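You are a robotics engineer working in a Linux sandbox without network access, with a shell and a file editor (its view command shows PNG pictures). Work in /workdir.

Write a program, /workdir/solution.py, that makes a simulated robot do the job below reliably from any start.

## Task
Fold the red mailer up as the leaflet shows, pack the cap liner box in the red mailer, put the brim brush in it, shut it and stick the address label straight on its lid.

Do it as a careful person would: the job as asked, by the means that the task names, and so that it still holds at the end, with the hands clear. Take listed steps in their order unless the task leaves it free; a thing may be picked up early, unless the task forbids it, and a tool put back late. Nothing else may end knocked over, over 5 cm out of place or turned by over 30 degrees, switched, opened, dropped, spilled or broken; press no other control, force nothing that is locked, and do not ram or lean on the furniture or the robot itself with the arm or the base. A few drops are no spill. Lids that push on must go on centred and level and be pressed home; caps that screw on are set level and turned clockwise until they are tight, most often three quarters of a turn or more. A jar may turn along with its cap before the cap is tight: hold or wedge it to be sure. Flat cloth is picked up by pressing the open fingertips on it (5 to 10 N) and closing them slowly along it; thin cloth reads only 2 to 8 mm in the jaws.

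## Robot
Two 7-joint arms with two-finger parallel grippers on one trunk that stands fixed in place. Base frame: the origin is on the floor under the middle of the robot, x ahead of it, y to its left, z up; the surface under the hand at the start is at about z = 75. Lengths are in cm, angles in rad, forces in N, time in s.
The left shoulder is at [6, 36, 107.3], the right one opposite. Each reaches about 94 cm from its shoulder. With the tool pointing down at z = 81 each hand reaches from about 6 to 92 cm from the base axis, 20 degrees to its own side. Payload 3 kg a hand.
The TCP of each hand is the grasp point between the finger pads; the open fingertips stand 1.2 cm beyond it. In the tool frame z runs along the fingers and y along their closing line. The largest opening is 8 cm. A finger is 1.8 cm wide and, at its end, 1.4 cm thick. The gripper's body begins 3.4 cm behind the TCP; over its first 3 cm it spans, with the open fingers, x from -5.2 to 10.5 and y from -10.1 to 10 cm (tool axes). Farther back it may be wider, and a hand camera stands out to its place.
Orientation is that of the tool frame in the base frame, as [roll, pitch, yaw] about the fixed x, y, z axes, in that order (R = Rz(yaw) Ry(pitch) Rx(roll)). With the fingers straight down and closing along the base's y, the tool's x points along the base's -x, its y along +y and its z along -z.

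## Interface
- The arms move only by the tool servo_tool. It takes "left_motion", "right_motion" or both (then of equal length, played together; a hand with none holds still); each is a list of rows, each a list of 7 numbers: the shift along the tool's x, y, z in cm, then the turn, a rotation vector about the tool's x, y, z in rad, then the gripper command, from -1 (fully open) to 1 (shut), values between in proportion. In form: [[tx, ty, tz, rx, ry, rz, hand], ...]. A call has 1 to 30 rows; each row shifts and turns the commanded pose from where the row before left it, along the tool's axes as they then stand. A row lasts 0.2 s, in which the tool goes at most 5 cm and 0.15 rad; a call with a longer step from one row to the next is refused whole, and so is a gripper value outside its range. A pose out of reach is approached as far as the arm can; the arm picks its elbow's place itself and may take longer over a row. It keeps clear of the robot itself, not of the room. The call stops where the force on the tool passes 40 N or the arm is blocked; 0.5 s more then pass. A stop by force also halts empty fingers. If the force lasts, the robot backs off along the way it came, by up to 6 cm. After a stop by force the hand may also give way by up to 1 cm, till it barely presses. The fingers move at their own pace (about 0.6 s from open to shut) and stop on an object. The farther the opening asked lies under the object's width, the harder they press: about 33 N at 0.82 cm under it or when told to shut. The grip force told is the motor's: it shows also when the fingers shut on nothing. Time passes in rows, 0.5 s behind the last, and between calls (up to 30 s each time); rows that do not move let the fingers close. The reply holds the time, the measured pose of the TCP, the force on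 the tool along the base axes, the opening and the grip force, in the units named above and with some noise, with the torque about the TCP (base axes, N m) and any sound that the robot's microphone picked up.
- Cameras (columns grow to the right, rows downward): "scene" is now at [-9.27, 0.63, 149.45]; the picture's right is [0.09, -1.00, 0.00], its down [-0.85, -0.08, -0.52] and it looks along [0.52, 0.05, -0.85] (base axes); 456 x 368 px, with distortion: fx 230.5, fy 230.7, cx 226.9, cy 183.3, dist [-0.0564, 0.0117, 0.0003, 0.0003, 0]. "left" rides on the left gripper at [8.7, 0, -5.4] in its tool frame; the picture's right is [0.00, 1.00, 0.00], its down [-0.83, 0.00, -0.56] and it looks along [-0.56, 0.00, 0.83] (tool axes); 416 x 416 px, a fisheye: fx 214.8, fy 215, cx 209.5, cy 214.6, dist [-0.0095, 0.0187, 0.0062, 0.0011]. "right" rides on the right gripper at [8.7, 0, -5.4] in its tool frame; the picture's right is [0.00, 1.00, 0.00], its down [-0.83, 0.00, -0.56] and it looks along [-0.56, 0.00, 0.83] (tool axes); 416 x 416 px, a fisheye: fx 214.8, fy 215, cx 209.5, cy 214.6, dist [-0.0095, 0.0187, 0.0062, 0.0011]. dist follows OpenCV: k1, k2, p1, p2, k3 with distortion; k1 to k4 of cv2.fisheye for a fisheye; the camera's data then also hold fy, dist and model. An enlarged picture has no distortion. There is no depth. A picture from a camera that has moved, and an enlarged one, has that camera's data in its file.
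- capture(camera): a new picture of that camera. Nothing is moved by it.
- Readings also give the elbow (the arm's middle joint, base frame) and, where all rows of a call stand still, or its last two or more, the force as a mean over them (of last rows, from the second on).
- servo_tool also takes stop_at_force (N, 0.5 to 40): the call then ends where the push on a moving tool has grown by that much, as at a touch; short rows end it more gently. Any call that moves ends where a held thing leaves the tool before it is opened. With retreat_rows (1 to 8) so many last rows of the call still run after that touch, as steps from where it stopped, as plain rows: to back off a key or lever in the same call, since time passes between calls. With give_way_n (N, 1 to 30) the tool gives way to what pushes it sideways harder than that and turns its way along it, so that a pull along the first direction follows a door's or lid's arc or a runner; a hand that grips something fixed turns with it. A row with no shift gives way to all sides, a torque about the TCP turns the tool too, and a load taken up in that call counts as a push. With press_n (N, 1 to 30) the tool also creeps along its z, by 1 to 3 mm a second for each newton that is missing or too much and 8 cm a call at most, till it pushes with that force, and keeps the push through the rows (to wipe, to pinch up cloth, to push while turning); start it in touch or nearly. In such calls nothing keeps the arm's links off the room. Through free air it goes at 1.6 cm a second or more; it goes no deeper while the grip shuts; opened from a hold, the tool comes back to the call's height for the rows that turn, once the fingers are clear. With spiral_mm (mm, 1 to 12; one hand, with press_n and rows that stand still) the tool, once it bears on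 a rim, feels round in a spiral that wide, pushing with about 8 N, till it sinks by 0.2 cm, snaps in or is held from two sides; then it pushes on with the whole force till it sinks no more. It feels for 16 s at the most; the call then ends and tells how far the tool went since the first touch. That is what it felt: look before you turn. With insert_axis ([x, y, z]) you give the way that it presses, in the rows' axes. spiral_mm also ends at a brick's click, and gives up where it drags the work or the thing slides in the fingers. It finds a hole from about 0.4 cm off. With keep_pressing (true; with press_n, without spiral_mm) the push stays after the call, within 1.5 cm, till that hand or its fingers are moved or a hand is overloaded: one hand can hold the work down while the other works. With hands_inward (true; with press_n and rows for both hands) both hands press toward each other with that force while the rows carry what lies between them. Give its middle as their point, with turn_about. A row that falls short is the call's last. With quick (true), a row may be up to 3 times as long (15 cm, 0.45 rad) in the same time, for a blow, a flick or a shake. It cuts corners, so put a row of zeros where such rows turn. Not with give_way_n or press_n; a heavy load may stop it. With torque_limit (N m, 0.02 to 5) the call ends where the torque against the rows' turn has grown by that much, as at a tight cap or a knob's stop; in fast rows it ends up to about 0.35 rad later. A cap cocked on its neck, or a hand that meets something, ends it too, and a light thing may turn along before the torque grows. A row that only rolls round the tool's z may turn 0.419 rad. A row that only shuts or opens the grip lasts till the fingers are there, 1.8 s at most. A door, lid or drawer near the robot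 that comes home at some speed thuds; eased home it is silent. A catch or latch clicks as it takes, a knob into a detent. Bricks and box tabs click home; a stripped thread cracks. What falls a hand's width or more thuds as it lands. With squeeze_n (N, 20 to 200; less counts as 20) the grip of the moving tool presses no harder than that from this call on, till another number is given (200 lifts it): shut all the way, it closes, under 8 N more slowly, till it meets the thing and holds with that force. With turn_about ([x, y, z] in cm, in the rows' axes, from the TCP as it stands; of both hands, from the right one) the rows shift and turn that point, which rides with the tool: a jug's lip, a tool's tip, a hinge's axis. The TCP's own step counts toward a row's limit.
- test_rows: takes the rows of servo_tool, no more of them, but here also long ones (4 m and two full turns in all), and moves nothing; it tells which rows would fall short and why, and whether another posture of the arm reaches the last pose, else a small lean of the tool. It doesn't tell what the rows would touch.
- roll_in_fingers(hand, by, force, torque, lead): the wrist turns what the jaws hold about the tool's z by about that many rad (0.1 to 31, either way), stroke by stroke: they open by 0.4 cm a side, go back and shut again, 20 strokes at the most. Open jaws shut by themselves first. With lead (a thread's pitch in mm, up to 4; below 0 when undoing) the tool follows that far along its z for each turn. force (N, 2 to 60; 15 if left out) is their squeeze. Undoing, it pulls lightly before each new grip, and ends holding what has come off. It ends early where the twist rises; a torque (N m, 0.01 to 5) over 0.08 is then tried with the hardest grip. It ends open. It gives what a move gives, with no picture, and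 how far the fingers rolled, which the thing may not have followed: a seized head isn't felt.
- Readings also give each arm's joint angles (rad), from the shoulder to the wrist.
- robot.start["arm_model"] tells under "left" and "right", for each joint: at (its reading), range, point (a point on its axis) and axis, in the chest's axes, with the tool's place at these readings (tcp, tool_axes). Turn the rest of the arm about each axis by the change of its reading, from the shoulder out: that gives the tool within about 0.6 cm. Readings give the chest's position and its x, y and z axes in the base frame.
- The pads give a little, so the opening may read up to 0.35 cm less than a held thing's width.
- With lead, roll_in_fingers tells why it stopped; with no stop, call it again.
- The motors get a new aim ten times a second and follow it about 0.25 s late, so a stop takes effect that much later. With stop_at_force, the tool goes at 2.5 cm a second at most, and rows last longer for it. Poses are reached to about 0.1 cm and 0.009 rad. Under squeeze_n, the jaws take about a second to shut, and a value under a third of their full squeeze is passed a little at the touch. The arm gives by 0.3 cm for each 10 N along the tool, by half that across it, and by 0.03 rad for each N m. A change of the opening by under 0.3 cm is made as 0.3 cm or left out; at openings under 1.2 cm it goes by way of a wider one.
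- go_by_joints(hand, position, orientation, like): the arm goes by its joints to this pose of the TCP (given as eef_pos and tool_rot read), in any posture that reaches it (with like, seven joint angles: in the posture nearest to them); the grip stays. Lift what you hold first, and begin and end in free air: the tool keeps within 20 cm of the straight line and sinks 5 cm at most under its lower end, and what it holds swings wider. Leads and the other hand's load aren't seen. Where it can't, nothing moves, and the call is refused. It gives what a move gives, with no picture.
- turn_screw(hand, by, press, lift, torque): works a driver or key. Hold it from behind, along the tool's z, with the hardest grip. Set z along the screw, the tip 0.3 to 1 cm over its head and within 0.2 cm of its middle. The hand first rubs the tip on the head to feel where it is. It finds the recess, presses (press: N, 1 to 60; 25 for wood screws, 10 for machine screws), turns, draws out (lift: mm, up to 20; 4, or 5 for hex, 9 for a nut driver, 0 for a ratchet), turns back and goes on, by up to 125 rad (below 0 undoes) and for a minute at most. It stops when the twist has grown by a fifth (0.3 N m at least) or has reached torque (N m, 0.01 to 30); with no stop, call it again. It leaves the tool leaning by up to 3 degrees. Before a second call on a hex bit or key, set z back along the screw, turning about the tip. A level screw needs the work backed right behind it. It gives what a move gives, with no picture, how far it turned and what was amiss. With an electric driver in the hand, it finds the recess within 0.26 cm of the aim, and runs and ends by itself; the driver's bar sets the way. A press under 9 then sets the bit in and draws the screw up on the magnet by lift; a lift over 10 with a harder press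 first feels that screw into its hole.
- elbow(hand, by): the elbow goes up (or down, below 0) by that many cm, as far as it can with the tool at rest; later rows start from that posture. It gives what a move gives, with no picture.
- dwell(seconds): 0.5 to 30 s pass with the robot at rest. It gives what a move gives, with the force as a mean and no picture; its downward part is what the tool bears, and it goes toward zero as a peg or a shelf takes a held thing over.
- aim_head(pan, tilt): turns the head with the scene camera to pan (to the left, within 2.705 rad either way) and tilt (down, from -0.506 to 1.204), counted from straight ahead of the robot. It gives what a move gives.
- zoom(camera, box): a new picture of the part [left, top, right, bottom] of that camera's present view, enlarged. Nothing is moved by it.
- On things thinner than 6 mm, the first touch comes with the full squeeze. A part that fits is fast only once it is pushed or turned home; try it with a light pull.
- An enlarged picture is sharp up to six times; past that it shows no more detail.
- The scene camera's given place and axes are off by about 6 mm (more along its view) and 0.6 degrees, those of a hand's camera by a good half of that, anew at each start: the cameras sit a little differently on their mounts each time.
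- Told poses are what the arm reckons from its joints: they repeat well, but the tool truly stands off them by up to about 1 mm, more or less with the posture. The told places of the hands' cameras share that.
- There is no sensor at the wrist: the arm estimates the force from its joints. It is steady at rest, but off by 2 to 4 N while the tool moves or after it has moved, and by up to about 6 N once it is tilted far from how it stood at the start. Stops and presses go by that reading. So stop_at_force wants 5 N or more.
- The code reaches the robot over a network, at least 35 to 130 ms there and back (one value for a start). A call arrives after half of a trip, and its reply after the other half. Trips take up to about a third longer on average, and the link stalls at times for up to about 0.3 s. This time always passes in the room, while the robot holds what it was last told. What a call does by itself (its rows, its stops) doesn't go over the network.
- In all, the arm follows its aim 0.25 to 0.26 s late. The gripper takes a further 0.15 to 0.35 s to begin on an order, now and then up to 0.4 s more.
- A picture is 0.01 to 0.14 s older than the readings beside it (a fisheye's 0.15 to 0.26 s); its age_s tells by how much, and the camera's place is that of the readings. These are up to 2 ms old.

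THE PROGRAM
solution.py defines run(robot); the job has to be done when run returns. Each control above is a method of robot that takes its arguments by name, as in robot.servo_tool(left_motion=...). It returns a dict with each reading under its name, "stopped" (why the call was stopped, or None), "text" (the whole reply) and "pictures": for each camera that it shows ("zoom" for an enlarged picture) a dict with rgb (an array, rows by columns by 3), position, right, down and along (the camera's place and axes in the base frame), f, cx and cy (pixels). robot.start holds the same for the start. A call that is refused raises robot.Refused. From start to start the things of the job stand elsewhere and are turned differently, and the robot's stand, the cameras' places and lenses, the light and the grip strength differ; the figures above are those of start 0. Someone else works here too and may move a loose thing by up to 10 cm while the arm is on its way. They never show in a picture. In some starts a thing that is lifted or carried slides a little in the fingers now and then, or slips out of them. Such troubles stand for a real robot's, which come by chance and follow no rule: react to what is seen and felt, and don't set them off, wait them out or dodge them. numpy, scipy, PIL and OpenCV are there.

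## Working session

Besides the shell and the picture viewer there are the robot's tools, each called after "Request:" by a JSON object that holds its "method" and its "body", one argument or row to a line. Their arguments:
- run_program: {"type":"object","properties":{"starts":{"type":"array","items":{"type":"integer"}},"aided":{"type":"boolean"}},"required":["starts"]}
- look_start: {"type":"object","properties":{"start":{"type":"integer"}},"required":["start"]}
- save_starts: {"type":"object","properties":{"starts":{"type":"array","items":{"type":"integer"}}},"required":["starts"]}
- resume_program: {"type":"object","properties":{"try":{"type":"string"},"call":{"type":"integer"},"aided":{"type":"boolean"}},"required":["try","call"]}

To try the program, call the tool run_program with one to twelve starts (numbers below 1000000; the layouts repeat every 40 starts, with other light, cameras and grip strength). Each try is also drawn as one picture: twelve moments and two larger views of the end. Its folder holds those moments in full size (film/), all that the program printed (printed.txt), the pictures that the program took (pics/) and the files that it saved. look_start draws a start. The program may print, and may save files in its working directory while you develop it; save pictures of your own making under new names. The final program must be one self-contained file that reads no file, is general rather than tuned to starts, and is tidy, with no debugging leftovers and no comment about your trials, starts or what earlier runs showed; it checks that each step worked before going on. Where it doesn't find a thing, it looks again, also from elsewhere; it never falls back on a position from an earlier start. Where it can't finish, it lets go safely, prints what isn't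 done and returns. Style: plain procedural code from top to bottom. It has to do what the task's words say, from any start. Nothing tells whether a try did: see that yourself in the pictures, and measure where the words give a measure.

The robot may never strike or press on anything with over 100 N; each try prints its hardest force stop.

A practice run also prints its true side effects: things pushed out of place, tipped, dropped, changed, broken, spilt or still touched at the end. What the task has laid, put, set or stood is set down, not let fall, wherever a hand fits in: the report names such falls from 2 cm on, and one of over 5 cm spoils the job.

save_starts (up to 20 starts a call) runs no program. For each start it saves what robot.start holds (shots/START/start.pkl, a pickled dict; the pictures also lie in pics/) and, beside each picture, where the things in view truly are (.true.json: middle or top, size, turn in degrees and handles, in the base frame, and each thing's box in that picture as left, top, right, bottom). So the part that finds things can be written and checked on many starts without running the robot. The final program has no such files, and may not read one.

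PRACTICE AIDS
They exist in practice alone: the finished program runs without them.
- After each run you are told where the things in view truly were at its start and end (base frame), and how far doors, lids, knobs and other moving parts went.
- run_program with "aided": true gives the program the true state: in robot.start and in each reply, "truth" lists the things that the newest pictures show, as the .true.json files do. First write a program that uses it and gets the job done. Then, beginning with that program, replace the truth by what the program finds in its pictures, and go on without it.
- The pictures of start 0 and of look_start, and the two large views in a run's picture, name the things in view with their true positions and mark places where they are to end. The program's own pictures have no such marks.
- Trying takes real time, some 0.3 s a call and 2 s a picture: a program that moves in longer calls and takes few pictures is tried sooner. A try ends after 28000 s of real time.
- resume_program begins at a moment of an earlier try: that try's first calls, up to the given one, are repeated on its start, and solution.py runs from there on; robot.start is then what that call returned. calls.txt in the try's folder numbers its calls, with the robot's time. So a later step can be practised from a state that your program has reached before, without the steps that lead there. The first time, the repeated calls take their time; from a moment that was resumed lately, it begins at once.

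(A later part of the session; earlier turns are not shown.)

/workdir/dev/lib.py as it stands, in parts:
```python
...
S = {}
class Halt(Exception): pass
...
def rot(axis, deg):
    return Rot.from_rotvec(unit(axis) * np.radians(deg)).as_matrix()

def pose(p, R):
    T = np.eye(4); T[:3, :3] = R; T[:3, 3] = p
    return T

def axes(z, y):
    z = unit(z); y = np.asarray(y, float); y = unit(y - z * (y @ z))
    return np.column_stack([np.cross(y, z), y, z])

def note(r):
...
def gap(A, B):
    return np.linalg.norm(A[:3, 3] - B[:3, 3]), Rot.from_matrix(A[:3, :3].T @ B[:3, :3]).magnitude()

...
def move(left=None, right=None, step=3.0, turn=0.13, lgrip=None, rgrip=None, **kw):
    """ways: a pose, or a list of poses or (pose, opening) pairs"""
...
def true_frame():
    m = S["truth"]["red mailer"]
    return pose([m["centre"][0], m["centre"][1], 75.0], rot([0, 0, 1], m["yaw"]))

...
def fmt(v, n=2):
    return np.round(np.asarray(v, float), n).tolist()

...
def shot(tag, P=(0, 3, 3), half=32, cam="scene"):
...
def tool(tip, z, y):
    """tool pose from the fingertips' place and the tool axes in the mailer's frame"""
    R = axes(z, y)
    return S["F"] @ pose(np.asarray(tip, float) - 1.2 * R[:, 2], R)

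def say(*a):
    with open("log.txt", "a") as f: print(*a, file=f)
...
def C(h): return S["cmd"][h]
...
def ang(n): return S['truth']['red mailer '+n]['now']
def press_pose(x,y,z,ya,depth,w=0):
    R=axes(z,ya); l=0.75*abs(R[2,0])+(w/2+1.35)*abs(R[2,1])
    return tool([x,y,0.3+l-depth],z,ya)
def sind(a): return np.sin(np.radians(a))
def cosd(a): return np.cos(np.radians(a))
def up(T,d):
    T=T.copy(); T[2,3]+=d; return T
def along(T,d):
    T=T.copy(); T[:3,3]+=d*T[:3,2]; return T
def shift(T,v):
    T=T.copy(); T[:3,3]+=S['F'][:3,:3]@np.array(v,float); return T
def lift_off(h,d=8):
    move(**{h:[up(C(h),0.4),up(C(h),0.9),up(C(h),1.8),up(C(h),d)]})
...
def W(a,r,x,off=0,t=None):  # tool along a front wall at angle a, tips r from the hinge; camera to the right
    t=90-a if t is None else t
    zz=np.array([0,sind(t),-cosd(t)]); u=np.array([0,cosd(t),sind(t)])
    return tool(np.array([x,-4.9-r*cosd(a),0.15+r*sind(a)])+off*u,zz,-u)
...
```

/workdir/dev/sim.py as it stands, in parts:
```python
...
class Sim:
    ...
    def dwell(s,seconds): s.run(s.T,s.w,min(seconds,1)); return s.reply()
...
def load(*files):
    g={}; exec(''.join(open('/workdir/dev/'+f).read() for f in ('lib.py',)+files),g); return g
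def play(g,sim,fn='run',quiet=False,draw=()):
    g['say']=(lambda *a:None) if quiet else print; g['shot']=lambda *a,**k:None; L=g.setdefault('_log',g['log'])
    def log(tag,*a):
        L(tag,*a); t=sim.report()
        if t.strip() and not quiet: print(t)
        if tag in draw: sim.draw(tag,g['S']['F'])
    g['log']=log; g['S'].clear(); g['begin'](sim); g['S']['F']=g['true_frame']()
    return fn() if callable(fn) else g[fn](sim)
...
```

```bash
cd /workdir/dev; cat > s2.py <<'EOF'

def other(h): return 'right' if h == 'left' else 'left'
def sg(h): return 1 if h == 'right' else -1
def wait(t): note(S['robot'].dwell(seconds=t))
def look(): S['F'] = true_frame()
def travel(h, T, w, lift=6, via=()):
    """over to T by way of a height, turning with the camera outward"""
    A = C(h); z = max(A[2, 3], T[2, 3]) + lift
    way = [up(A, z - A[2, 3]), *via]
    if gap(A, T)[1] > 1.9:
        way.append(pose([*((A[:2, 3] + T[:2, 3]) / 2), z], axes([0, 0, -1], [-sg(h), 0, 0])))
    move(**{h: [(p, w) for p in way + [up(T, z - T[2, 3]), T]]}, step=4.5, turn=0.148)
def press(h, x, y, lean, w, depth=0.8):
    s = sg(h)
    H = lambda d: press_pose(x, y, [-lean*s, 0, -1], [0, -s, 0], d)
    travel(h, H(-0.6), w, 3); move(**{h: H(depth)}, step=0.3); log('hold', [h])
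def front():
    look()
    def at(a):
        w=np.interp(a,[0,30,60],[5.6,3.6,1.6])
        return along(W(a,6.1,5.5,w/2-0.15,30),np.interp(a,[30,60],[2.0,2.5])),w
    out=shift(at(0)[0],[0,-2.5,0])
    press('left', -6, 4.3, 0.3, 8, 0.7)
    move(right=[up(out,8),out],rgrip=5.6); move(right=[out,at(-3)])
    move(right=[at(b) for b in range(0,66,5)],step=1)
    move(right=[(W(62,3.6,5.5),1.6)]); move(right=[W(62,3.6,5.5)]*2,rgrip=0); log('pinch', ['right'])
def pitched(T, p):
    H = S['F'] @ pose([0, 4.9, 0.15], np.eye(3))
    return H @ pose([0, 0, 0], rot([1, 0, 0], -p)) @ np.linalg.inv(H) @ T
def lean(T, t):
    """turned about the closing axis through the fingertips, wrist going toward the camera's side"""
    return T @ pose([0, 0, 1.2], rot([0, 1, 0], -t)) @ pose([0, 0, -1.2], np.eye(3))
def swing(top):
    lift_off('left', 2.5); press('left', -10, 16.2, 0.36, 1.5, 0.65)
    P = lambda p: pitched(W(max(62 - p, 20), 3.6, 5.5), p)
    way = [P(p) for p in np.linspace(0, top, 13)]
    move(right=way + [way[-1]], step=1.5); log('swing')
    move(right=[P(p) for p in np.linspace(top, 0.55*top, 6)], step=1.5); log('swung', [])
    lift_off('left', 3); move(left=[shift(C('left'), [-5, 0, 16]), tool([-17, 18, 24], [0, 0, -1], [0, 1, 0])], step=4)
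    move(right=[P(p) for p in np.linspace(0.55*top, 0, 7)], step=1.5); log('down', ['right'])
    move(right=[W(b, 3.6, 5.5) for b in np.linspace(62, 108, 6)], step=1.5); log('Ftop', ['right']); move(right=[W(b, 3.6, 5.5) for b in np.linspace(108, 60, 6)], step=1.5)
    move(right=[C('right')]*2, rgrip=3); move(right=along(C('right'), -5)); log('let go', [])
def post(y, z, cam, lean=0, x=1.5):
    """long axis along X; (y,z) is the leading lower edge; cam=+1: camera to the rear, pushing to the front"""
    zz = np.array([0, -cam*sind(lean), -cosd(lean)]); xx = np.array([0, cam*cosd(lean), -sind(lean)])
    return tool(np.array([x, y, z]) + 0.85*xx, zz, np.cross(zz, xx))
def on_wall(a, r, s, lean=0):
    """s=-1 front, +1 back"""
    give = np.interp(a, [100, 140], [0, 0.15])
    return post(s*(4.9 + r*cosd(a) + 0.15*sind(a)), 0.15 + r*sind(a) - 0.15*cosd(a) - give, s, lean)
def crease_front(top):
    way = [post(-11, 3.6, -1), post(-8, 4.4, -1), post(-6, 5.5, -1)] + [on_wall(a, np.interp(a, [90, 130, 157], [5.5, 5, 5]), -1) for a in np.linspace(90, top, 10)]
    travel('left', way[0], 7, 0, [shift(way[0], [-8, -1, 8])])
    move(left=way + [way[-1]], step=1); log('F'); wait(6)
    move(left=way[:2:-1] + [post(-8, 5.5, -1), post(-8, 14, -1, 0, -6)], step=1.5); log('Frel', [])
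    move(left=[tool([-14, 5, 20], [0, 0, -1], [0, 1, 0])], step=4)
def crease_back(top):
    arc = lambda a: post(4.9 + 18.5*cosd(a), 18.5*sind(a), 1, np.interp(a, [20, 60, 100, 135], [12, 20, 20, 0]), -0.5)
    way = [arc(a) for a in np.linspace(30, top, 14)]
    start = post(24.3, 9.3, 1, 12, -0.5)
    move(left=[shift(start, [-8, 0, 13]), shift(start, [0, 0, 8]), start], lgrip=7, step=4, turn=0.148); log('behind', [])
    move(left=way, step=3); log('B', ['left']); wait(4); log('dwelt', ['left'])
    move(left=way[:5:-1] + [post(14, 18, 1, 20, -0.5), post(15, 25, 1, 5, -4)], step=3); log('Brel', [])
    move(left=tool([-16, 5, 24], [0, 0, -1], [0, 1, 0]), step=4)
def part1():
    front(); swing(104)
def part2():
    look(); press('right', 17.5, 0, 0.36, 7, 0.75); crease_front(139); crease_back(148); lift_off('right', 3)
def at_front(s, a, r=4.1):
    t = 90 - a; T = tool([5.5*s, -4.9 - r*cosd(a), 0.15 + r*sind(a)], [0, sind(t), -cosd(t)], [0, -s*cosd(t), -s*sind(t)])
    return lean(T, S.get('lean', 20))
def grab_front(h, a, to=90, down=0.2):
    s = sg(h)
    travel(h, at_front(s, a, 8), 3.5, 3); move(**{h: at_front(s, a)}); move(**{h: [(C(h), 0)]*3})
    move(**{h: [at_front(s, b) for b in np.linspace(a, to, 3)] + [up(at_front(s, to), -down)]}, step=1); log('grab', [h])
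def let_go(h):
    move(**{h: [(C(h), 3)]}); move(**{h: along(C(h), -5)})
def carry(h, x, y, yaw=-90):
    F1 = pose([x, y, 75], rot([0, 0, 1], yaw)); G = F1 @ np.linalg.inv(S['F']) @ C(h)
    move(**{h: [up(C(h), 0.8), up(G, 0.8), G]}, step=1.5); S['F'] = F1; log('carried', [h])
def park(h, z=20):
    s = sg(h)
    move(**{h: [up(C(h), 4), tool([20*s, -6, z], [0, 0, -1], [0, -s, 0])]}, step=4, turn=0.148)
def finger(s, tip, t, az, w):
    """the inner finger's end at tip; tool leaning out to side s by t, turned toward the front by az, camera on the low side"""
    d = np.array([s*cosd(az), -sind(az), 0]); across = np.array([s*sind(az), cosd(az), 0])
    return tool(tip + across*(w/2 + 0.7), -d*sind(t) - [0, 0, cosd(t)], [d[1], -d[0], 0]), w
def ears(h, B, F=90, top=146, dwell=4):
    s = sg(h)
    def at(a, e, r, z, W):   # e=+1 back ear, -1 front ear
        g = np.interp(a, [0, 90], [1.1, 1.15])
        return rot([1, 0, 0], e*(W - 90)) @ [s*(8 + r*cosd(a) + g*sind(a)), e*(g*cosd(a) - r*sind(a)), z] + [0, e*4.9, 0.15]
    A = np.linspace(-12, top, 12); I = lambda a, v: np.interp(a, [-12, 5, 20, 35, 50, 70, 100, 130], v)
    way = [finger(s, at(a, -1, 3.3, 3.2, F), 5, 90, 8) for a in A]
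    travel(h, shift(way[0][0], [2*s, 0, 0]), 8, 4)
    move(**{h: way}, step=1.5); log('front ear', [h]); wait(dwell)
    move(**{h: way[-2:-6:-1] + [shift(way[-6][0], [3*s, 0, 1])]}, step=1.5); log('rel', [])
    way = [finger(s, at(a, 1, I(a, [3.8, 3.8, 3.8, 3.7, 3.5, 3.3, 3.3, 3.3]), I(a, [4, 4, 4, 4, 3.9, 3.7, 3.4, 3.2]), B), I(a, [40, 39, 36, 33, 29, 25, 22, 20]), I(a, [33, 50, 62, 75, 85, 90, 90, 90]), 8) for a in A]
    move(**{h: [(shift(way[0][0], [3.5*s, -5, 1.5]), 8), shift(way[0][0], [3.5*s, 0, 0.5])]}, step=3); log('ear0', [h])
    move(**{h: way[:5]}, step=1.5); log('ear45', [h])
    move(**{h: way[5:]}, step=1.5); log('back ear', [h]); wait(dwell)
    move(**{h: way[-2:-6:-1] + [shift(way[-6][0], [4*s, -1, 1])]}, step=1.5); log('rel', [])
def jaw(s, x, z, w, t=0, y=-1.2, f=1):
    """closing along X, camera to the front, leaning out by t; (x, z): the pad's end of the inner (f=1) or outer (f=-1) finger"""
    u = np.array([s*cosd(t), 0, -sind(t)])
    return tool(np.array([s*x, y, z]) + f*u*w/2, [-s*sind(t), 0, -cosd(t)], -s*u), w
def raise_side(h, top, lift=5.5):
    s = sg(h); o = other(h)
    P = lambda x, z, t=40, w=8: jaw(s, x, z, w, t, -1.2, -1)
    travel(h, P(23, 4)[0], 8, 3); held = C(o).copy()
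    move(**{h: [P(23, 1.25)], o: up(held, lift)}, step=1.2); log('lifted')
    move(**{h: [P(19.9, 1.25)]}, step=1.5); move(**{o: held}, step=1); log('under', [h])
    def Q(a):
        t = np.interp(a, [45, 88], [40, 8]); c = np.interp(a, [12, 45, 70], [1.5, 1.5, 2.2])
        return P(8.32 + 12.75*cosd(a) - c*sind(t), 0.15 + 12.75*sind(a) - c*cosd(t), t, np.interp(a, [45, 88], [8, 4]))
    move(**{h: [Q(a) for a in np.linspace(12, top, 9)]}, step=2); log('raised', [h])
    low = 0.55*top - 16
    move(**{h: [Q(a) for a in np.linspace(top, low + 6, 5)] + [(shift(Q(low)[0], [3*s, 0, 0]), 8)]}, step=2.5); log('rest', [])
def roll(h, a):
    s = sg(h); P = lambda x, z, t=0: jaw(s, x, z, 8, t)
    z = np.clip(12.7*sind(a) - 2.0, 1.2, 4.6)
    travel(h, P(23.5, z, 15)[0], 8, 2)
    move(**{h: [P(19.7, z, 15), P(19, 5.3, 15), P(17.5, 7, 15), P(15, 8.3, 10), P(12, 9, 5), P(9, 9.3), P(7, 9.0)]}, step=1.5); log('up', [h])
    move(**{h: [P(5.5, 8.2), P(4.8, 6.5)]}, step=1); log('over', [h])
    move(**{h: [jaw(s, 4.6, 5, 7), jaw(s, 5, 3.6, 5), jaw(s, 5.8, 3.2, 3.6)]}, step=0.7); log('cage', [h])
def push_back():
    T = lambda y, z, w: (tool([4, y, z], [0, 0, -1], [0, -1, 0]), w)
    move(right=[(shift(C('right'), [6, 0, 18]), 8), T(10.5, 24, 8), T(10.5, 17.5, 8)], step=3)
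    move(right=[T(5, 18, 4), T(2.1, 18, 4)], step=1); log('pushed', [])
def click(h):
    s = sg(h); Q = lambda z, w: (jaw(s, 7.75, z, 0)[0], w); heard = False
    move(**{h: [Q(2.5, 2.5), Q(2.4, 1.3)]}, step=0.4)
    for light, hard in ((1.7, 1.4), (1.8, 1.3), (1.55, 1.2), (1.7, 1.2)):
        move(**{h: [Q(2.3, 1.3), Q(light, 1.3)]}, step=0.15); chain('palm', h)
        S['grip'][h] = 1; r = move(**{h: [C(h)]*3}); chain('shut', h); heard |= 'click' in r['text']
        S['grip'][h] = 1 - 1.3/4; r = move(**{h: [C(h)]*2}); heard |= 'click' in r['text']
        r = move(**{h: [Q(hard, 1.3)]*3}, step=0.15); chain('press', h); heard |= 'click' in r['text']
        if heard: break
    move(**{h: [Q(2.3, 1.3), Q(2.6, 3.5), Q(9, 3.5)]}, step=1.5); chain('open', h)
    return heard
def chain(tag, h='left'):
    a, b, c = (ang(f'{h} {n}') for n in ('outer wall', 'wall top', 'inner wall')); r = S['last']; Fi = np.linalg.inv(S['F'])
    p = np.array([8.32, 0.15]) + sum(l*np.array([cosd(t), sind(t)]) for l, t in ((6.11, a), (0.67, a+b), (6.05, a+b+c)))
    say(f"[{tag}] t={r['time']} {fmt([a,b,c],1)} end{fmt(p)} tip{fmt((Fi @ S[h] @ [0,0,1.2,1])[:3])} f{fmt(Fi[:3,:3] @ r[h+'_wrist_force'],0)} w{r[h+'_width']} F{ang('front wall'):.1f} B{ang('back wall'):.1f}")
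def at_tuck(s, B, lid, r=3.0):
    d = lambda a: np.array([0, cosd(a), sind(a)]); p = np.array([3.5*s, 4.9, 0.15]) + 6.1*d(B) + (9.46 + r)*d(B + lid)
    return lean(tool(p + [0.7*s, 0, 0], -d(B + lid), s*d(B + lid + 90)), 25)
def hold_tuck(h, B, lid):
    s = sg(h); T = at_tuck(s, B, lid)
    A = C(h); move(**{h: [(up(A, 5), 7), shift(up(A, 26 + 75 - A[2, 3]), [3*s, 0, 0]), along(T, -6), T]}, step=4, turn=0.148); move(**{h: [(T, 0)]*4}); log('tuck', [h])
def drop_tuck(h):
    s = sg(h)
    move(**{h: [(C(h), 6)]}); move(**{h: [along(C(h), -5), tool([20*s, -2, 25], [0, 0, -1], [0, -s, 0])]}, step=4)
def side(h, at, top):
    look(); grab_front(other(h), ang('front wall')); look(); carry(other(h), *at); look()
    ears(h, ang('back wall')); raise_side(h, top)
def w1(): side('right', (48.5, 21), 55); park('right'); let_go('left'); park('left')
def w2():
    side('left', (52, 10), 70); roll('left', ang('left outer wall')); let_go('right'); look(); push_back(); look(); ok = click('left')
    move(right=[(shift(C('right'),[0,2.5,0]),8), shift(C('right'),[0,2.5,6]), tool([22,-4,24],[0,0,-1],[0,-1,0])], step=3)
    return ok
def w3():
    look(); hold_tuck('left', ang('back wall'), ang('lid')); carry('left', 52, 21); look()
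    roll('right', ang('right outer wall')); click('right'); park('right'); drop_tuck('left')
EOF
cat > t1.py <<'EOF'
from sim import *
g=load('s2.py'); globals().update(g)
g['click']=lambda h: (_ for _ in ()).throw(Halt())
A={'front wall':82,'back wall':78,'lid':5}
def go():
    move(left=tool([-16, 5, 24], [0, 0, -1], [0, 1, 0]),right=tool([20,-2,25],[0,0,-1],[0,-1,0])); w1(); w2()
sim=Sim(at=(47.5,14,-90),hard=0.57,ang=A)
try: play(g,sim,go,draw=('grab','raised','up','cage'))
except Halt: pass
EOF
./ts
```

```text
[grab] L tip[-5.51, -4.91, 4.24] f[0.5, -0.6, 6.7] @[47.5, 14.0, 75.2] -90 t0 F=90 B=77 lid=5
      L+:F=3 L+p:F=33 L-:F=6 L-p:F=33
[carried] L tip[-5.5, -4.91, 4.23] f[0.8, -0.6, 6.4] @[48.5, 21.0, 75.2] -90 t0 F=90 B=77 lid=5
      L+:F=13 L+p:F=34 L-p:F=34
[front ear] R tip[10.64, -2.07, 3.38] f[1.7, 1.7, 1.0] @[48.5, 21.1, 75.2] -90 t0 F=90 B=77 lid=5 RFe=152
      L+:F=15 L+p:F=36 L-:F=7 L-p:F=34 R+:RFe=5
[rel] @[48.5, 21.0, 75.2] -90 t0 F=90 B=77 lid=5 RFe=87
      L+:F=3 L+p:F=34 L-:F=4 L-p:F=36 R+:RFe=4
[ear0] R tip[17.55, 11.55, 4.13] f[-0.0, 0.0, -0.0] @[48.5, 21.0, 75.2] -90 t0 F=90 B=77 lid=5 RFe=87
      L+p:F=33 L-p:F=33
[ear45] R tip[16.0, 4.72, 4.4] f[2.2, 0.2, 1.0] @[48.5, 21.1, 75.2] -90 t0 F=90 B=84 lid=5 RFe=87 RBe=52
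      L+p:F=33 L-p:F=35 L.body:Lw=0 L.body:lid=0 R+:RBe=9
[back ear] R tip[10.64, 2.86, 3.94] f[1.9, -0.9, 1.4] @[48.5, 21.1, 75.2] -90 t0 F=90 B=73 lid=5 RFe=87 RBe=137
      L+p:F=34 L-p:F=35 L.body:Lw=1 R+:RBe=5
[rel] @[48.5, 21.1, 75.2] -90 t0 F=90 B=77 lid=5 RFe=87 RBe=78
      L+p:F=35 L-p:F=35 R+:RBe=3
[lifted] L tip[-5.5, -4.9, 9.53] f[-0.0, 0.2, -0.6] w0.3 R tip[19.94, -1.2, 3.82] f[-0.0, 0.0, -0.0] @[48.2, 20.9, 78.8] -90 t20 F=70 B=75 lid=4 RFe=87 RBe=78 Lo=-1 Ro=-1
      L+:F=14 L+p:F=36 L-:F=4 L-p:F=36
[under] R tip[16.85, -1.2, 3.82] f[0.6, -0.0, -0.2] @[48.5, 20.8, 75.5] -90 t2 F=90 B=77 lid=5 RFe=87 RBe=78 Lo=2 Ro=4 Rt=3 Ri=3
      L+:F=5 L+p:F=37 L-:F=4 L-p:F=37 R-:Ri=1
[raised] R tip[11.75, -1.2, 11.03] f[2.1, 0.1, 0.8] @[48.5, 20.8, 75.4] -90 t2 F=90 B=77 lid=5 RFe=87 RBe=78 Lo=2 Ro=45 Rt=10 Ri=8
      L+p:F=34 L-p:F=34 R-:Ri=1 R-p:Ri=3
[rest] @[48.5, 20.8, 75.4] -90 t2 F=90 B=77 lid=5 RFe=87 RBe=78 Lo=2 Ro=25
      L+p:F=33 L-p:F=33 R-:Ri=0 R-p:Ri=2
[grab] R tip[5.52, -4.91, 4.24] f[-0.2, -0.6, 6.7] @[48.7, 20.9, 75.2] -91 t0 F=90 B=77 lid=5 RFe=87 RBe=78 Ro=25
      L+p:F=33 L-p:F=35 R+p:F=35 R-p:F=35
[carried] R tip[5.39, -4.91, 4.23] f[-1.7, -0.6, 6.6] @[52.0, 10.1, 75.2] -90 t0 F=90 B=77 lid=5 RFe=87 RBe=78 Lo=-1 Ro=25
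      R+:F=7 R+p:F=38 R-:F=4 R-p:F=36
[front ear] L tip[-10.63, -2.06, 3.38] f[-1.2, 2.0, 1.2] @[51.9, 10.1, 75.2] -90 t0 F=90 B=77 lid=5 LFe=151 RFe=87 RBe=78 Ro=25
      L-:LFe=6 R+:F=12 R+p:F=36 R-:F=4 R-p:F=36
[rel] @[52.0, 10.1, 75.2] -90 t0 F=90 B=77 lid=5 LFe=86 RFe=87 RBe=78 Ro=25
      L-:LFe=3 R+:F=5 R+p:F=38 R-:F=5 R-p:F=34
[ear0] L tip[-17.55, 11.55, 4.14] f[0.0, 0.0, -0.0] @[52.0, 10.1, 75.2] -90 t0 F=90 B=77 lid=5 LFe=86 RFe=87 RBe=78 Ro=25
      R+p:F=36 R-p:F=34
[ear45] L tip[-16.0, 4.71, 4.42] f[-2.3, 0.2, 1.6] @[52.0, 10.0, 75.2] -90 t0 F=90 B=85 lid=5 LFe=86 RFe=87 LBe=50 RBe=78 Ro=25
      L-:LBe=6 R+:F=4 R+p:F=36 R-:F=4 R-p:F=35 R.body:Rw=1
[back ear] L tip[-10.64, 2.85, 3.93] f[-1.9, -1.0, 1.2] @[52.0, 10.0, 75.2] -90 t0 F=90 B=72 lid=5 LFe=86 RFe=87 LBe=135 RBe=78 Ro=25
      L-:LBe=4 R+:F=5 R+p:F=36 R-:F=5 R-p:F=35 R.body:lid=0 R.body:Rw=1
[rel] @[52.0, 10.0, 75.2] -90 t0 F=90 B=77 lid=5 LFe=86 RFe=87 LBe=78 RBe=78 Ro=25
      L-:LBe=3 R+:F=5 R+p:F=36 R-:F=3 R-p:F=36
[lifted] L tip[-19.94, -1.2, 3.82] f[0.0, -0.0, -0.0] w8.0 R tip[5.5, -4.9, 9.53] f[-0.1, -0.0, -0.6] @[51.7, 10.1, 78.6] -90 t21 F=70 B=75 lid=4 LFe=86 RFe=87 LBe=78 RBe=78 Lo=-1 Ro=25
      R+:F=5 R+p:F=36 R-:F=9 R-p:F=34
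[under] L tip[-16.88, -1.2, 3.83] f[-1.8, 0.2, -0.1] @[52.0, 10.1, 75.2] -90 t1 F=90 B=77 lid=5 LFe=86 RFe=87 LBe=78 RBe=78 Lo=5 Lt=4 Li=4 Ro=25
      L+:Li=1 L+p:Li=1 R+:F=7 R+p:F=36 R-:F=3 R-p:F=37
[raised] L tip[-9.27, -1.2, 11.14] f[-1.5, 0.2, 0.5] @[52.0, 10.1, 75.2] -90 t1 F=90 B=76 lid=5 LFe=88 RFe=87 LBe=81 RBe=78 Lo=64 Lt=9 Li=8 Ro=25
      L+:Li=1 L+p:Li=3 R+p:F=36 R-p:F=34
[rest] @[52.0, 10.1, 75.2] -90 t0 F=90 B=77 lid=5 LFe=86 RFe=87 LBe=78 RBe=78 Lo=36 Ro=25
      L+:Li=1 L+p:Li=1 R+p:F=35 R-p:F=34
[up] L tip[-11.05, -1.2, 9.05] f[-2.4, -0.1, 1.8] @[52.0, 10.1, 75.2] -90 t0 F=90 B=77 lid=5 LFe=90 RFe=87 LBe=92 RBe=78 Lo=90 Lt=34 Li=13 Ro=25
      L-:Li=5 R+p:F=36 R-p:F=34
[over] L tip[-8.82, -1.21, 6.61] f[-1.2, -0.6, 3.5] @[52.0, 10.1, 75.2] -90 t0 F=90 B=77 lid=5 LFe=90 RFe=87 LBe=92 RBe=78 Lo=89 Lt=61 Li=33 Ro=25
      L-:Li=4 R+:F=5 R+p:F=36 R-:F=2 R-p:F=34
[cage] L tip[-7.53, -1.21, 3.26] f[3.4, -0.8, 1.9] @[52.0, 10.2, 75.2] -90 t0 F=90 B=78 lid=5 LFe=90 RFe=87 LBe=89 RBe=78 Lo=89 Lt=57 Li=92 Ro=25
      L-:Li=6 R+:F=4 R+p:F=36 R-:F=2 R-p:F=35 near0.9(1, 2)
[pushed] @[51.8, 10.7, 75.2] -91 t1 F=82 B=78 lid=20 tuck=3 LFe=89 RFe=87 LBe=89 RBe=78 Lo=88 Lt=60 Li=85 Ro=25
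      L-:Li=4 L.arm:tuck=0 R+p:F=12  R-p:F=11  near1.1(1, 2)
```

```bash
cd /workdir/dev; cat > e11.py <<'EOF'
def main():
    look(); w1(); shot('w1'); ok = w2(); shot('w2')
    if ok: w3(); shot('w3')
EOF
./mk s2.py e11.py
```

```text
(no output)
```

Request:
{"method": "resume_program", "body": {
  "try": "039_start12",
  "call": 50,
  "aided": true
}}

```text
start 12: the program ran to its end; ended at 345 s after 67 calls; force stops 1, the hardest at 43 N; side effects: parcel flap is still touched; parcel left side is still touched; parcel left inner is still touched; parcel left roll is still touched; picture: runs/049_start12/film.png
truly, at the start (base frame, cm): red mailer middle [54.5, 14.4, 75.1], turned -91.0 degrees; cap liner box middle [55.7, -20.3, 76.6], turned -74.0 degrees; red mailer inside top [54.9, 14.4, 75.3], turned -91.0 degrees; brim brush middle [48.5, -22.3, 76.7], turned -74.0 degrees; address label middle [66.3, -17.4, 83.3], turned -74.0 degrees; label feeder middle [70.2, -16.3, 79.5], turned -74.0 degrees; parcel board middle [61.0, -18.8, 75.4], turned -74.0 degrees; red mailer left front ear middle [46.9, 24.7, 75.1], turned to -0.0 degrees (shut 90.0, open 0.0); red mailer front wall middle [46.6, 14.6, 75.1], turned to 0.0 degrees (shut 90.0, open 0.0); cap brush middle [70.9, -42.8, 76.6], turned -62.0 degrees; red mailer left outer wall middle [54.8, 25.8, 75.1], turned to -0.0 degrees (shut 90.0, open 0.0); red mailer left wall top middle [54.8, 29.2, 75.1], turned to -0.0 degrees (shut 90.0, open 0.0); red mailer left inner wall middle [54.9, 32.5, 75.1], turned to -0.0 degrees (shut 90.0, open 0.0); red mailer left back ear middle [62.5, 24.4, 75.1], turned to 0.0 degrees (shut 90.0, open 0.0); red mailer right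 front ear middle [46.5, 4.4, 75.1], turned to -0.0 degrees (shut 90.0, open 0.0); red mailer back wall middle [62.5, 14.2, 75.1], turned to -0.0 degrees (shut 90.0, open 0.0)
truly, at the end (base frame, cm): red mailer middle [49.2, 10.7, 75.1], turned -104.0 degrees; cap liner box middle [55.7, -20.3, 76.6], turned -74.0 degrees; red mailer inside top [49.6, 10.6, 75.3], turned -104.0 degrees; brim brush middle [48.5, -22.3, 76.7], turned -74.0 degrees; address label middle [66.3, -17.4, 83.3], turned -74.0 degrees; red mailer left outer wall middle [51.2, 18.8, 78.2], turned to 90.0 degrees (shut 90.0, open 0.0); red mailer left inner wall middle [51.0, 18.1, 78.6], turned to 114.5 degrees (shut 90.0, open 0.0); red mailer left wall top middle [51.1, 18.5, 81.4], turned to 62.6 degrees (shut 90.0, open 0.0); red mailer left front ear middle [48.1, 19.2, 78.3], turned to 89.5 degrees (shut 90.0, open 0.0); red mailer tuck flap middle [56.3, 9.0, 93.1], turned to 2.2 degrees (shut 90.0, open 0.0); red mailer left back ear middle [54.7, 17.6, 78.6], turned to 89.6 degrees (shut 90.0, open 0.0); red mailer lid middle [56.0, 9.1, 85.7], turned to 15.4 degrees (shut 90.0, open 0.0); red mailer front wall middle [44.1, 12.0, 78.1], turned to 83.3 degrees (shut 90.0, open 0.0); red mailer back wall middle [54.9, 9.3, 78.1], turned to 71.8 degrees (shut 90.0, open 0.0); red mailer left lid wing middle [58.2, 18.2, 85.7], turned to 0.2 degrees (shut 90.0, open 0.0); red mailer right lid wing middle [53.8, -0.1, 85.7], turned to 0.1 degrees (shut 90.0, open 0.0)
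truly, parts that move: red mailer left front ear turns from 90 (shut) to 0 (open) degrees: -0 at the start, -1.1 to 149.4 on the way, 89.5 at the end; red mailer front wall turns from 90 (shut) to 0 (open) degrees: 0 at the start, 0 to 91.1 on the way, 83.3 at the end; red mailer left outer wall turns from 90 (shut) to 0 (open) degrees: -0 at the start, -0 to 90.5 on the way, 90 at the end; red mailer left wall top turns from 90 (shut) to 0 (open) degrees: -0 at the start, -0 to 73.9 on the way, 62.6 at the end; red mailer left inner wall turns from 90 (shut) to 0 (open) degrees: -0 at the start, -0 to 118.9 on the way, 114.5 at the end; red mailer left back ear turns from 90 (shut) to 0 (open) degrees: 0 at the start, -1.1 to 147.5 on the way, 89.6 at the end; red mailer right front ear turns from 90 (shut) to 0 (open) degrees: -0 at the start, -1.1 to 151.3 on the way, 87.2 at the end; red mailer back wall turns from 90 (shut) to 0 (open) degrees: -0 at the start, -0 to 137.2 on the way, 71.8 at the end
```

```bash
/workdir/last
```

```text
/workdir/runs/049_start12
[grab] t=202.4 L tip[-5.42, -4.8, 4.21] f[-0.3, -2.2, 6.2] w0.3 @[48.1, 13.6, 75.1] -90.0 t0 F=90 B=79 LFe=-1 RFe=-1 LBe=-1 RBe=-1
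[carried] t=204.3 L tip[-5.52, -5.13, 4.18] f[1.1, -1.3, 4.9] w0.3 @[48.3, 21.1, 75.1] -90.0 t0 F=90 B=79 lid=6 LFe=-1 LBe=-1
[front ear] t=210.9 R tip[10.55, -2.07, 3.49] f[3.6, 1.3, -0.3] w7.98 @[48.4, 21.1, 75.1] -90.0 t0 F=90 B=78 LFe=-1 RFe=151 LBe=-1 RBe=-1
[rel] t=217.5 @[48.4, 21.1, 75.2] -90.0 t0 F=90 B=78 LFe=-1 RFe=87 LBe=-1 RBe=-1
[ear0] t=220.2 R tip[17.47, 11.47, 4.31] f[2.0, -0.6, -2.3] w7.98 @[48.4, 21.1, 75.1] -90.0 t0 F=90 B=78 LFe=-1 LBe=-1 RBe=-1
[ear45] t=223.0 R tip[16.05, 4.66, 4.35] f[2.6, -0.4, -2.1] w7.98 @[48.4, 21.1, 75.3] -90.0 t1 F=91 B=78 LFe=-1 RFe=87 LBe=-1 RBe=51 Lo=0
[back ear] t=225.0 R tip[10.58, 2.78, 3.89] f[5.7, -0.3, -1.8] w7.98 @[48.4, 21.1, 75.2] -89.0 t0 F=90 B=80 LFe=-1 RFe=87 LBe=-1 RBe=145 Lo=0
[rel] t=231.8 @[48.4, 21.1, 75.2] -90.0 t0 F=90 B=73 LFe=-1 RFe=87 LBe=-1 RBe=83 Lo=0
[lifted] t=235.7 L tip[-5.43, -4.91, 9.55] f[-0.2, 0.2, -0.8] w0.3 R tip[19.9, -1.11, 3.9] f[2.0, 0.2, 0.0] w7.98 @[47.7, 21.1, 78.0] -90.0 t31 F=59 B=73 LFe=-1 RFe=87 LBe=-1 RBe=82 Lo=0
[under] t=238.6 R tip[16.82, -1.16, 3.85] f[1.4, -0.8, -1.7] w7.98 @[48.4, 21.0, 75.2] -90.0 t0 F=90 B=73 LFe=-1 RFe=87 LBe=-1 RBe=82 Lo=0 Ro=8 Rt=4 Ri=3
[raised] t=241.5 R tip[11.69, -1.23, 11.08] f[3.1, -0.5, -2.1] w7.11 @[48.4, 21.1, 75.2] -90.0 t0 F=90 B=73 LFe=-1 RFe=87 LBe=-1 RBe=82 Lo=0 Ro=50 Rt=8 Ri=7
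[rest] t=243.5 @[48.4, 21.0, 75.2] -90.0 t0 F=90 B=73 LFe=-1 RFe=87 LBe=-1 RBe=82 Lo=0 Ro=22 Rt=1 Ri=1
   shot w1: @[48.3, 21.0, 75.1] -90.0 t0 LFe=-1 RFe=87 RBe=82 Lo=0 Ro=22 Rt=1 Ri=1
  drift right [0.06, 0.04, 0.23] 0.003 f3 t=257.8
[grab] t=257.8 R tip[5.46, -4.84, 4.28] f[1.5, -1.2, 2.0] w0.3 @[48.4, 21.0, 75.2] -90.0 t0 F=90 B=73 lid=6 LFe=-1 RFe=87 RBe=82 Ro=22 Rt=1 Ri=1
[carried] t=260.4 R tip[5.42, -4.97, 4.28] f[0.0, 0.5, 1.9] w0.3 @[52.0, 10.0, 75.2] -90.0 t0 F=90 B=73 lid=6 LFe=-1 RFe=87 RBe=82 Ro=21 Rt=1 Ri=1
[front ear] t=267.8 L tip[-10.63, -1.95, 3.4] f[-0.1, 1.2, -0.1] w7.98 @[52.1, 10.0, 75.2] -90.0 t0 F=90 LFe=149 RFe=87 LBe=-1 RBe=82 Ro=21 Rt=1
[rel] t=274.3 @[52.0, 10.0, 75.2] -90.0 t0 F=90 B=73 LFe=86 RFe=87 LBe=-1 RBe=82 Ro=21 Rt=1
  drift left [0.09, 0.14, 0.21] 0.013 f3 t=277.1
[ear0] t=277.1 L tip[-17.69, 11.91, 4.13] f[1.0, -0.6, 2.5] w7.98 @[52.0, 10.1, 75.2] -90.0 t0 F=90 B=73 RFe=87 LBe=-1 RBe=82 Ro=21 Rt=1 Ri=1
[ear45] t=280.1 L tip[-15.86, 5.01, 4.38] f[-0.2, 1.3, 0.2] w7.96 @[52.0, 10.0, 75.2] -90.0 t1 F=91 LFe=86 RFe=87 LBe=54 RBe=82 Ro=21 Rt=1
[back ear] t=282.0 L tip[-10.47, 3.09, 3.99] f[0.2, -0.4, 1.5] w7.98 @[52.0, 9.9, 75.1] -90.0 t0 F=90 LFe=86 RFe=87 LBe=148 RBe=82 Ro=21 Rt=1
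[rel] t=288.8 @[51.9, 10.0, 75.2] -90.0 t0 F=90 LFe=86 RFe=87 LBe=84 RBe=82 Ro=21 Rt=1
  drift left [-0.05, -0.14, -0.13] 0.013 f1 t=291.5
  drift right [-0.09, 0.03, -0.27] 0.004 f2 t=293.1
[lifted] t=293.1 L tip[-19.97, -1.21, 3.84] f[1.3, -0.8, -0.3] w7.98 R tip[5.43, -5.03, 9.51] f[1.2, 0.5, -1.1] w0.3 @[51.2, 10.0, 77.9] -90.0 t31 F=59 LFe=86 RFe=87 LBe=83 RBe=82 Ro=21 Rt=1 Ri=1
[under] t=296.0 L tip[-16.91, -1.22, 3.84] f[1.3, -0.1, -1.1] w7.98 @[52.0, 10.0, 75.2] -90.0 t1 F=89 B=69 LFe=86 RFe=87 LBe=83 RBe=82 Lo=8 Lt=4 Li=3 Ro=21 Rt=1
[raised] t=298.4 L tip[-9.38, -1.17, 11.14] f[-0.7, -0.7, -0.3] w5.63 @[52.0, 10.0, 75.2] -90.0 t1 F=89 LFe=87 RFe=87 LBe=83 RBe=82 Lo=65 Lt=7 Li=6 Ro=21 Rt=1
[rest] t=300.8 @[52.0, 10.0, 75.2] -90.0 t1 F=89 B=70 LFe=86 RFe=87 RBe=82 Lo=29 Lt=1 Li=1 Ro=21 Rt=1 Ri=1
[up] t=306.5 L tip[-11.19, -1.17, 9.03] f[-2.7, 0.3, -0.5] w7.89 @[52.0, 9.9, 75.2] -90.0 t1 F=89 LFe=90 RFe=87 LBe=90 RBe=82 Lo=90 Lt=35 Li=12 Ro=21 Rt=1
[over] t=307.9 L tip[-8.87, -1.17, 6.59] f[-0.2, 0.9, 3.5] w7.94 @[52.1, 9.9, 75.2] -90.0 t0 F=90 LFe=90 RFe=87 LBe=90 RBe=82 Lo=90 Lt=74 Li=17 Ro=21 Rt=1
[cage] t=309.9 L tip[-7.63, -1.19, 3.21] f[2.4, -0.4, 1.9] w3.59 @[52.0, 10.0, 75.2] -90.0 t0 F=90 B=69 LFe=90 RFe=87 LBe=89 RBe=82 Lo=90 Lt=74 Li=78 Ro=21 Rt=1
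[pushed] t=318.7 @[51.3, 10.7, 75.8] -96.0 t8 F=84 B=73 lid=13 tuck=2 LFe=89 LBe=89 Lo=88 Lt=71 Li=79
[palm] t=322.2 [89.7, 63.5, 110.6] end[7.1, 0.55] tip[-7.82, -0.99, 2.12] f[-1.0, 1.0, 11.0] w1.45 F83.4 B72.5
[shut] t=324.5 [90.3, 62.0, 117.6] end[7.68, 0.52] tip[-7.85, -1.04, 2.07] f[-1.0, 0.0, 10.0] w0.97 F83.4 B72.0
  drift left [0.12, 0.1, 0.42] 0.009 f2 t=326.4
[press] t=328.3 [90.1, 63.8, 114.4] end[7.53, 0.51] tip[-7.79, -1.03, 2.06] f[-5.0, -2.0, 28.0] w1.38 F83.4 B71.7
[palm] t=330.9 [90.1, 64.1, 114.4] end[7.56, 0.5] tip[-7.7, -1.16, 2.06] f[-2.0, -3.0, 16.0] w1.36 F83.4 B71.4
[shut] t=332.5 [90.1, 65.2, 114.7] end[7.7, 0.49] tip[-7.68, -1.14, 2.05] f[1.0, -3.0, 15.0] w1.06 F83.4 B71.2
  drift left [-0.04, -0.09, 0.28] 0.010 f1 t=334.9
[press] t=337.0 [89.9, 66.3, 111.8] end[7.51, 0.48] tip[-7.67, -1.17, 2.02] f[-1.0, -11.0, 37.0] w1.4 F83.4 B71.5
[palm] t=340.0 [89.8, 68.0, 110.3] end[7.52, 0.47] tip[-7.68, -1.15, 2.01] f[1.0, -4.0, 28.0] w1.4 F83.4 B70.9
[shut] t=341.6 [90.0, 68.0, 112.0] end[7.7, 0.46] tip[-7.69, -1.12, 2.01] f[-1.0, -1.0, 28.0] w1.13 F83.4 B70.7
  drift left [0.0, -0.13, 0.55] 0.017 f1 t=344.0
  stopped: stopped in row 4 (left hand): the force on the tool passed its limit at 43 
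[STOP] t=345.3 L tip[-7.64, -0.96, 2.08] f[0.7, 0.1, 4.5] w1.38 R tip[3.61, 3.24, 18.05] f[1.8, 0.5, -2.9] w4.0 @[49.2, 10.7, 75.2] -104.0 t0 F=83 B=72 lid=15 tuck=2 LFe=90 LBe=90 Lo=90 Lt=63 Li=114
117 345.3 s servo_tool
06:43:31
```

```bash
cd /workdir/dev; python3 - <<'EOF'
s=open('s2.py').read()
s=s.replace("jaw(s, 5.8, 3.2, 3.6)]}, step=0.7)","jaw(s, 5.8, 3.2, 2.7)]}, step=0.7)")
i=s.index("def w2():")
s=s[:i]+'''def w2():
    side('left', (52, 10), 70); roll('left', ang('left outer wall'))
    return w2b()
def w2b():
    let_go('right'); look(); log('free', []); B, lid = ang('back wall'), ang('lid'); hold_tuck('right', B, lid)
    move(right=[at_tuck(1, b, lid) for b in np.linspace(B, 92, 4)], step=1); log('pushed'); look()
    return click('left')
def w3():
    park('left'); look(); carry('right', 52, 21); drop_tuck('right')
    look(); hold_tuck('left', ang('back wall'), ang('lid')); look()
    roll('right', ang('right outer wall')); click('right'); park('right'); drop_tuck('left')
'''
open('s2.py','w').write(s)
EOF
cat > e11.py <<'EOF'
def main():
    look(); move(left=[jaw(-1,5.8,3.2,2.7)],step=0.5); ok = w2b(); shot('w2')
    if ok: w3(); shot('w3')
EOF
./mk s2.py e11.py; /workdir/callat 049 309.9
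```

```text
100 309.9 s servo_tool
```

Request:
{"method": "resume_program", "body": {
  "try": "049_start12",
  "call": 100,
  "aided": true
}}

```text
start 12: the program crashed; ended at 316 s after 3 calls; force stops 2, the hardest at 52 N; side effects: cap box was pushed out of place; picture: runs/050_start12/film.png
truly, at the start (base frame, cm): red mailer middle [54.5, 14.4, 75.1], turned -91.0 degrees; cap liner box middle [55.7, -20.3, 76.6], turned -74.0 degrees; red mailer inside top [54.9, 14.4, 75.3], turned -91.0 degrees; brim brush middle [48.5, -22.3, 76.7], turned -74.0 degrees; address label middle [66.3, -17.4, 83.3], turned -74.0 degrees; label feeder middle [70.2, -16.3, 79.5], turned -74.0 degrees; parcel board middle [61.0, -18.8, 75.4], turned -74.0 degrees; red mailer left front ear middle [46.9, 24.7, 75.1], turned to -0.0 degrees (shut 90.0, open 0.0); red mailer front wall middle [46.6, 14.6, 75.1], turned to 0.0 degrees (shut 90.0, open 0.0); cap brush middle [70.9, -42.8, 76.6], turned -62.0 degrees; red mailer left outer wall middle [54.8, 25.8, 75.1], turned to -0.0 degrees (shut 90.0, open 0.0); red mailer left wall top middle [54.8, 29.2, 75.1], turned to -0.0 degrees (shut 90.0, open 0.0); red mailer left inner wall middle [54.9, 32.5, 75.1], turned to -0.0 degrees (shut 90.0, open 0.0); red mailer left back ear middle [62.5, 24.4, 75.1], turned to 0.0 degrees (shut 90.0, open 0.0); red mailer right front ear middle [46.5, 4.4, 75.1], turned to -0.0 degrees (shut 90.0, open 0.0); red mailer back wall middle [62.5, 14.2, 75.1], turned to -0.0 degrees (shut 90.0, open 0.0)
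truly, at the end (base frame, cm): red mailer middle [51.4, 9.9, 75.1], turned -86.0 degrees; cap liner box middle [55.7, -20.3, 76.6], turned -74.0 degrees; red mailer inside top [51.8, 9.9, 75.3], turned -86.0 degrees; brim brush middle [48.5, -22.3, 76.7], turned -74.0 degrees; address label middle [66.3, -17.4, 83.3], turned -74.0 degrees; red mailer left front ear middle [47.7, 17.8, 78.3], turned to 85.7 degrees (shut 90.0, open 0.0); red mailer left back ear middle [54.9, 19.2, 78.5], turned to 58.9 degrees (shut 90.0, open 0.0); red mailer left outer wall middle [50.7, 21.3, 75.2], turned to 0.0 degrees (shut 90.0, open 0.0); red mailer right front ear middle [48.8, 1.6, 78.3], turned to 87.2 degrees (shut 90.0, open 0.0); red mailer left wall top middle [50.5, 24.6, 75.2], turned to -0.0 degrees (shut 90.0, open 0.0); red mailer front wall middle [46.2, 9.5, 78.1], turned to 82.3 degrees (shut 90.0, open 0.0); red mailer back wall middle [57.3, 10.3, 78.1], turned to 72.4 degrees (shut 90.0, open 0.0); red mailer right outer wall middle [52.2, -1.3, 76.2], turned to 20.6 degrees (shut 90.0, open 0.0); red mailer left lid wing middle [58.3, 19.8, 85.6], turned to 6.9 degrees (shut 90.0, open 0.0); red mailer right back ear middle [55.7, 1.9, 78.6], turned to 82.3 degrees (shut 90.0, open 0.0); red mailer right wall top middle [52.4, -4.4, 77.4], turned to 1.1 degrees (shut 90.0, open 0.0)
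truly, parts that move: red mailer left front ear turns from 90 (shut) to 0 (open) degrees: -0 at the start, -1.1 to 148.9 on the way, 85.7 at the end; red mailer front wall turns from 90 (shut) to 0 (open) degrees: 0 at the start, 0 to 91.1 on the way, 82.3 at the end; red mailer left outer wall turns from 90 (shut) to 0 (open) degrees: -0 at the start, -0 to 0.5 on the way, 0 at the end; red mailer left wall top turns from 90 (shut) to 0 (open) degrees: -0 at the start, -0 to -0 on the way, -0 at the end; red mailer left inner wall turns from 90 (shut) to 0 (open) degrees: -0 at the start, -0 to -0 on the way, -0 at the end; red mailer left back ear turns from 90 (shut) to 0 (open) degrees: 0 at the start, -1.1 to 104.8 on the way, 58.9 at the end; red mailer right front ear turns from 90 (shut) to 0 (open) degrees: -0 at the start, -1.1 to 151.3 on the way, 87.2 at the end; red mailer back wall turns from 90 (shut) to 0 (open) degrees: -0 at the start, -0 to 86.2 on the way, 72.4 at the end
Traceback (most recent call last):
  File "solution.py", line 237, in run
    try: main()
         ~~~~^^
  File "solution.py", line 413, in main
    look(); move(left=[jaw(-1,5.8,3.2,2.7)],step=0.5); ok = w2b(); shot('w2')
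                                                            ~~~^^
  File "solution.py", line 405, in w2b
    let_go('right'); look(); log('free', []); B, lid = ang('back wall'), ang('lid'); hold_tuck('right', B, lid)
                                                                         ~~~^^^^^^^
  File "solution.py", line 195, in ang
    def ang(n): return S['truth']['red mailer '+n]['now']
                       ~~~~~~~~~~^^^^^^^^^^^^^^^^^
KeyError: 'red mailer lid'
```

```bash
/workdir/last
```

```text
/workdir/runs/050_start12
  drift right [-0.1, -0.05, -1.04] 0.007 f3 t=315.9
[free] t=315.9 @[51.4, 9.9, 75.1] -86.0 t0 F=82 B=72 Lw=7 LFe=86 RFe=87 LBe=59 RBe=82 Ro=21 Rt=1
103 315.9 s servo_tool
06:52:46
```

```bash
cd /workdir/runs; sed -n '76,103p' 050*/calls.txt | cut -c1-110; echo; sed -n '76,101p' 049*/calls.txt | cut -c1-30 | tr '\n' ';'; ls 050*; head -c 600 050*/printed.txt
```

```text
76 251.3 s zoom
77 253.9 s servo_tool
78 254.8 s servo_tool
79 256.4 s servo_tool
80 257.8 s servo_tool
81 260.4 s servo_tool
82 264.6 s servo_tool
83 267.8 s servo_tool
84 272.3 s dwell
85 274.3 s servo_tool
86 277.3 s servo_tool
87 279.0 s servo_tool
88 281.0 s servo_tool
89 285.5 s dwell
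90 287.7 s servo_tool
91 289.9 s servo_tool
92 291.5 s servo_tool
93 292.7 s servo_tool
94 294.4 s servo_tool
95 297.6 s servo_tool
96 300.0 s servo_tool
97 302.5 s servo_tool
98 306.5 s servo_tool
99 307.9 s servo_tool
100 309.8 s servo_tool
101 313.3 s servo_tool
102 315.0 s servo_tool
103 315.9 s servo_tool

76 251.3 s zoom;77 253.9 s servo_tool;78 254.8 s servo_tool;79 256.4 s servo_tool;80 257.8 s servo_tool;81 260.4 s servo_tool;82 264.6 s servo_tool;83 267.8 s servo_tool;84 272.3 s dwell;85 274.3 s servo_tool;86 277.1 s servo_tool;87 280.1 s servo_tool;88 282.0 s servo_tool;89 286.6 s dwell;90 288.8 s servo_tool;91 291.5 s servo_tool;92 293.1 s servo_tool;93 294.2 s servo_tool;94 296.0 s servo_tool;95 298.4 s servo_tool;96 300.8 s servo_tool;97 302.5 s servo_tool;98 306.5 s servo_tool;99 307.9 s servo_tool;100 309.9 s servo_tool;101 311.2 s servo_tool;calls.txt
film
film.png
log.txt
printed.txt
solution.py
Traceback (most recent call last):
  File "solution.py", line 237, in run
    try: main()
         ~~~~^^
  File "solution.py", line 413, in main
    look(); move(left=[jaw(-1,5.8,3.2,2.7)],step=0.5); ok = w2b(); shot('w2')
                                                            ~~~^^
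  File "solution.py", line 405, in w2b
    let_go('right'); look(); log('free', []); B, lid =
```

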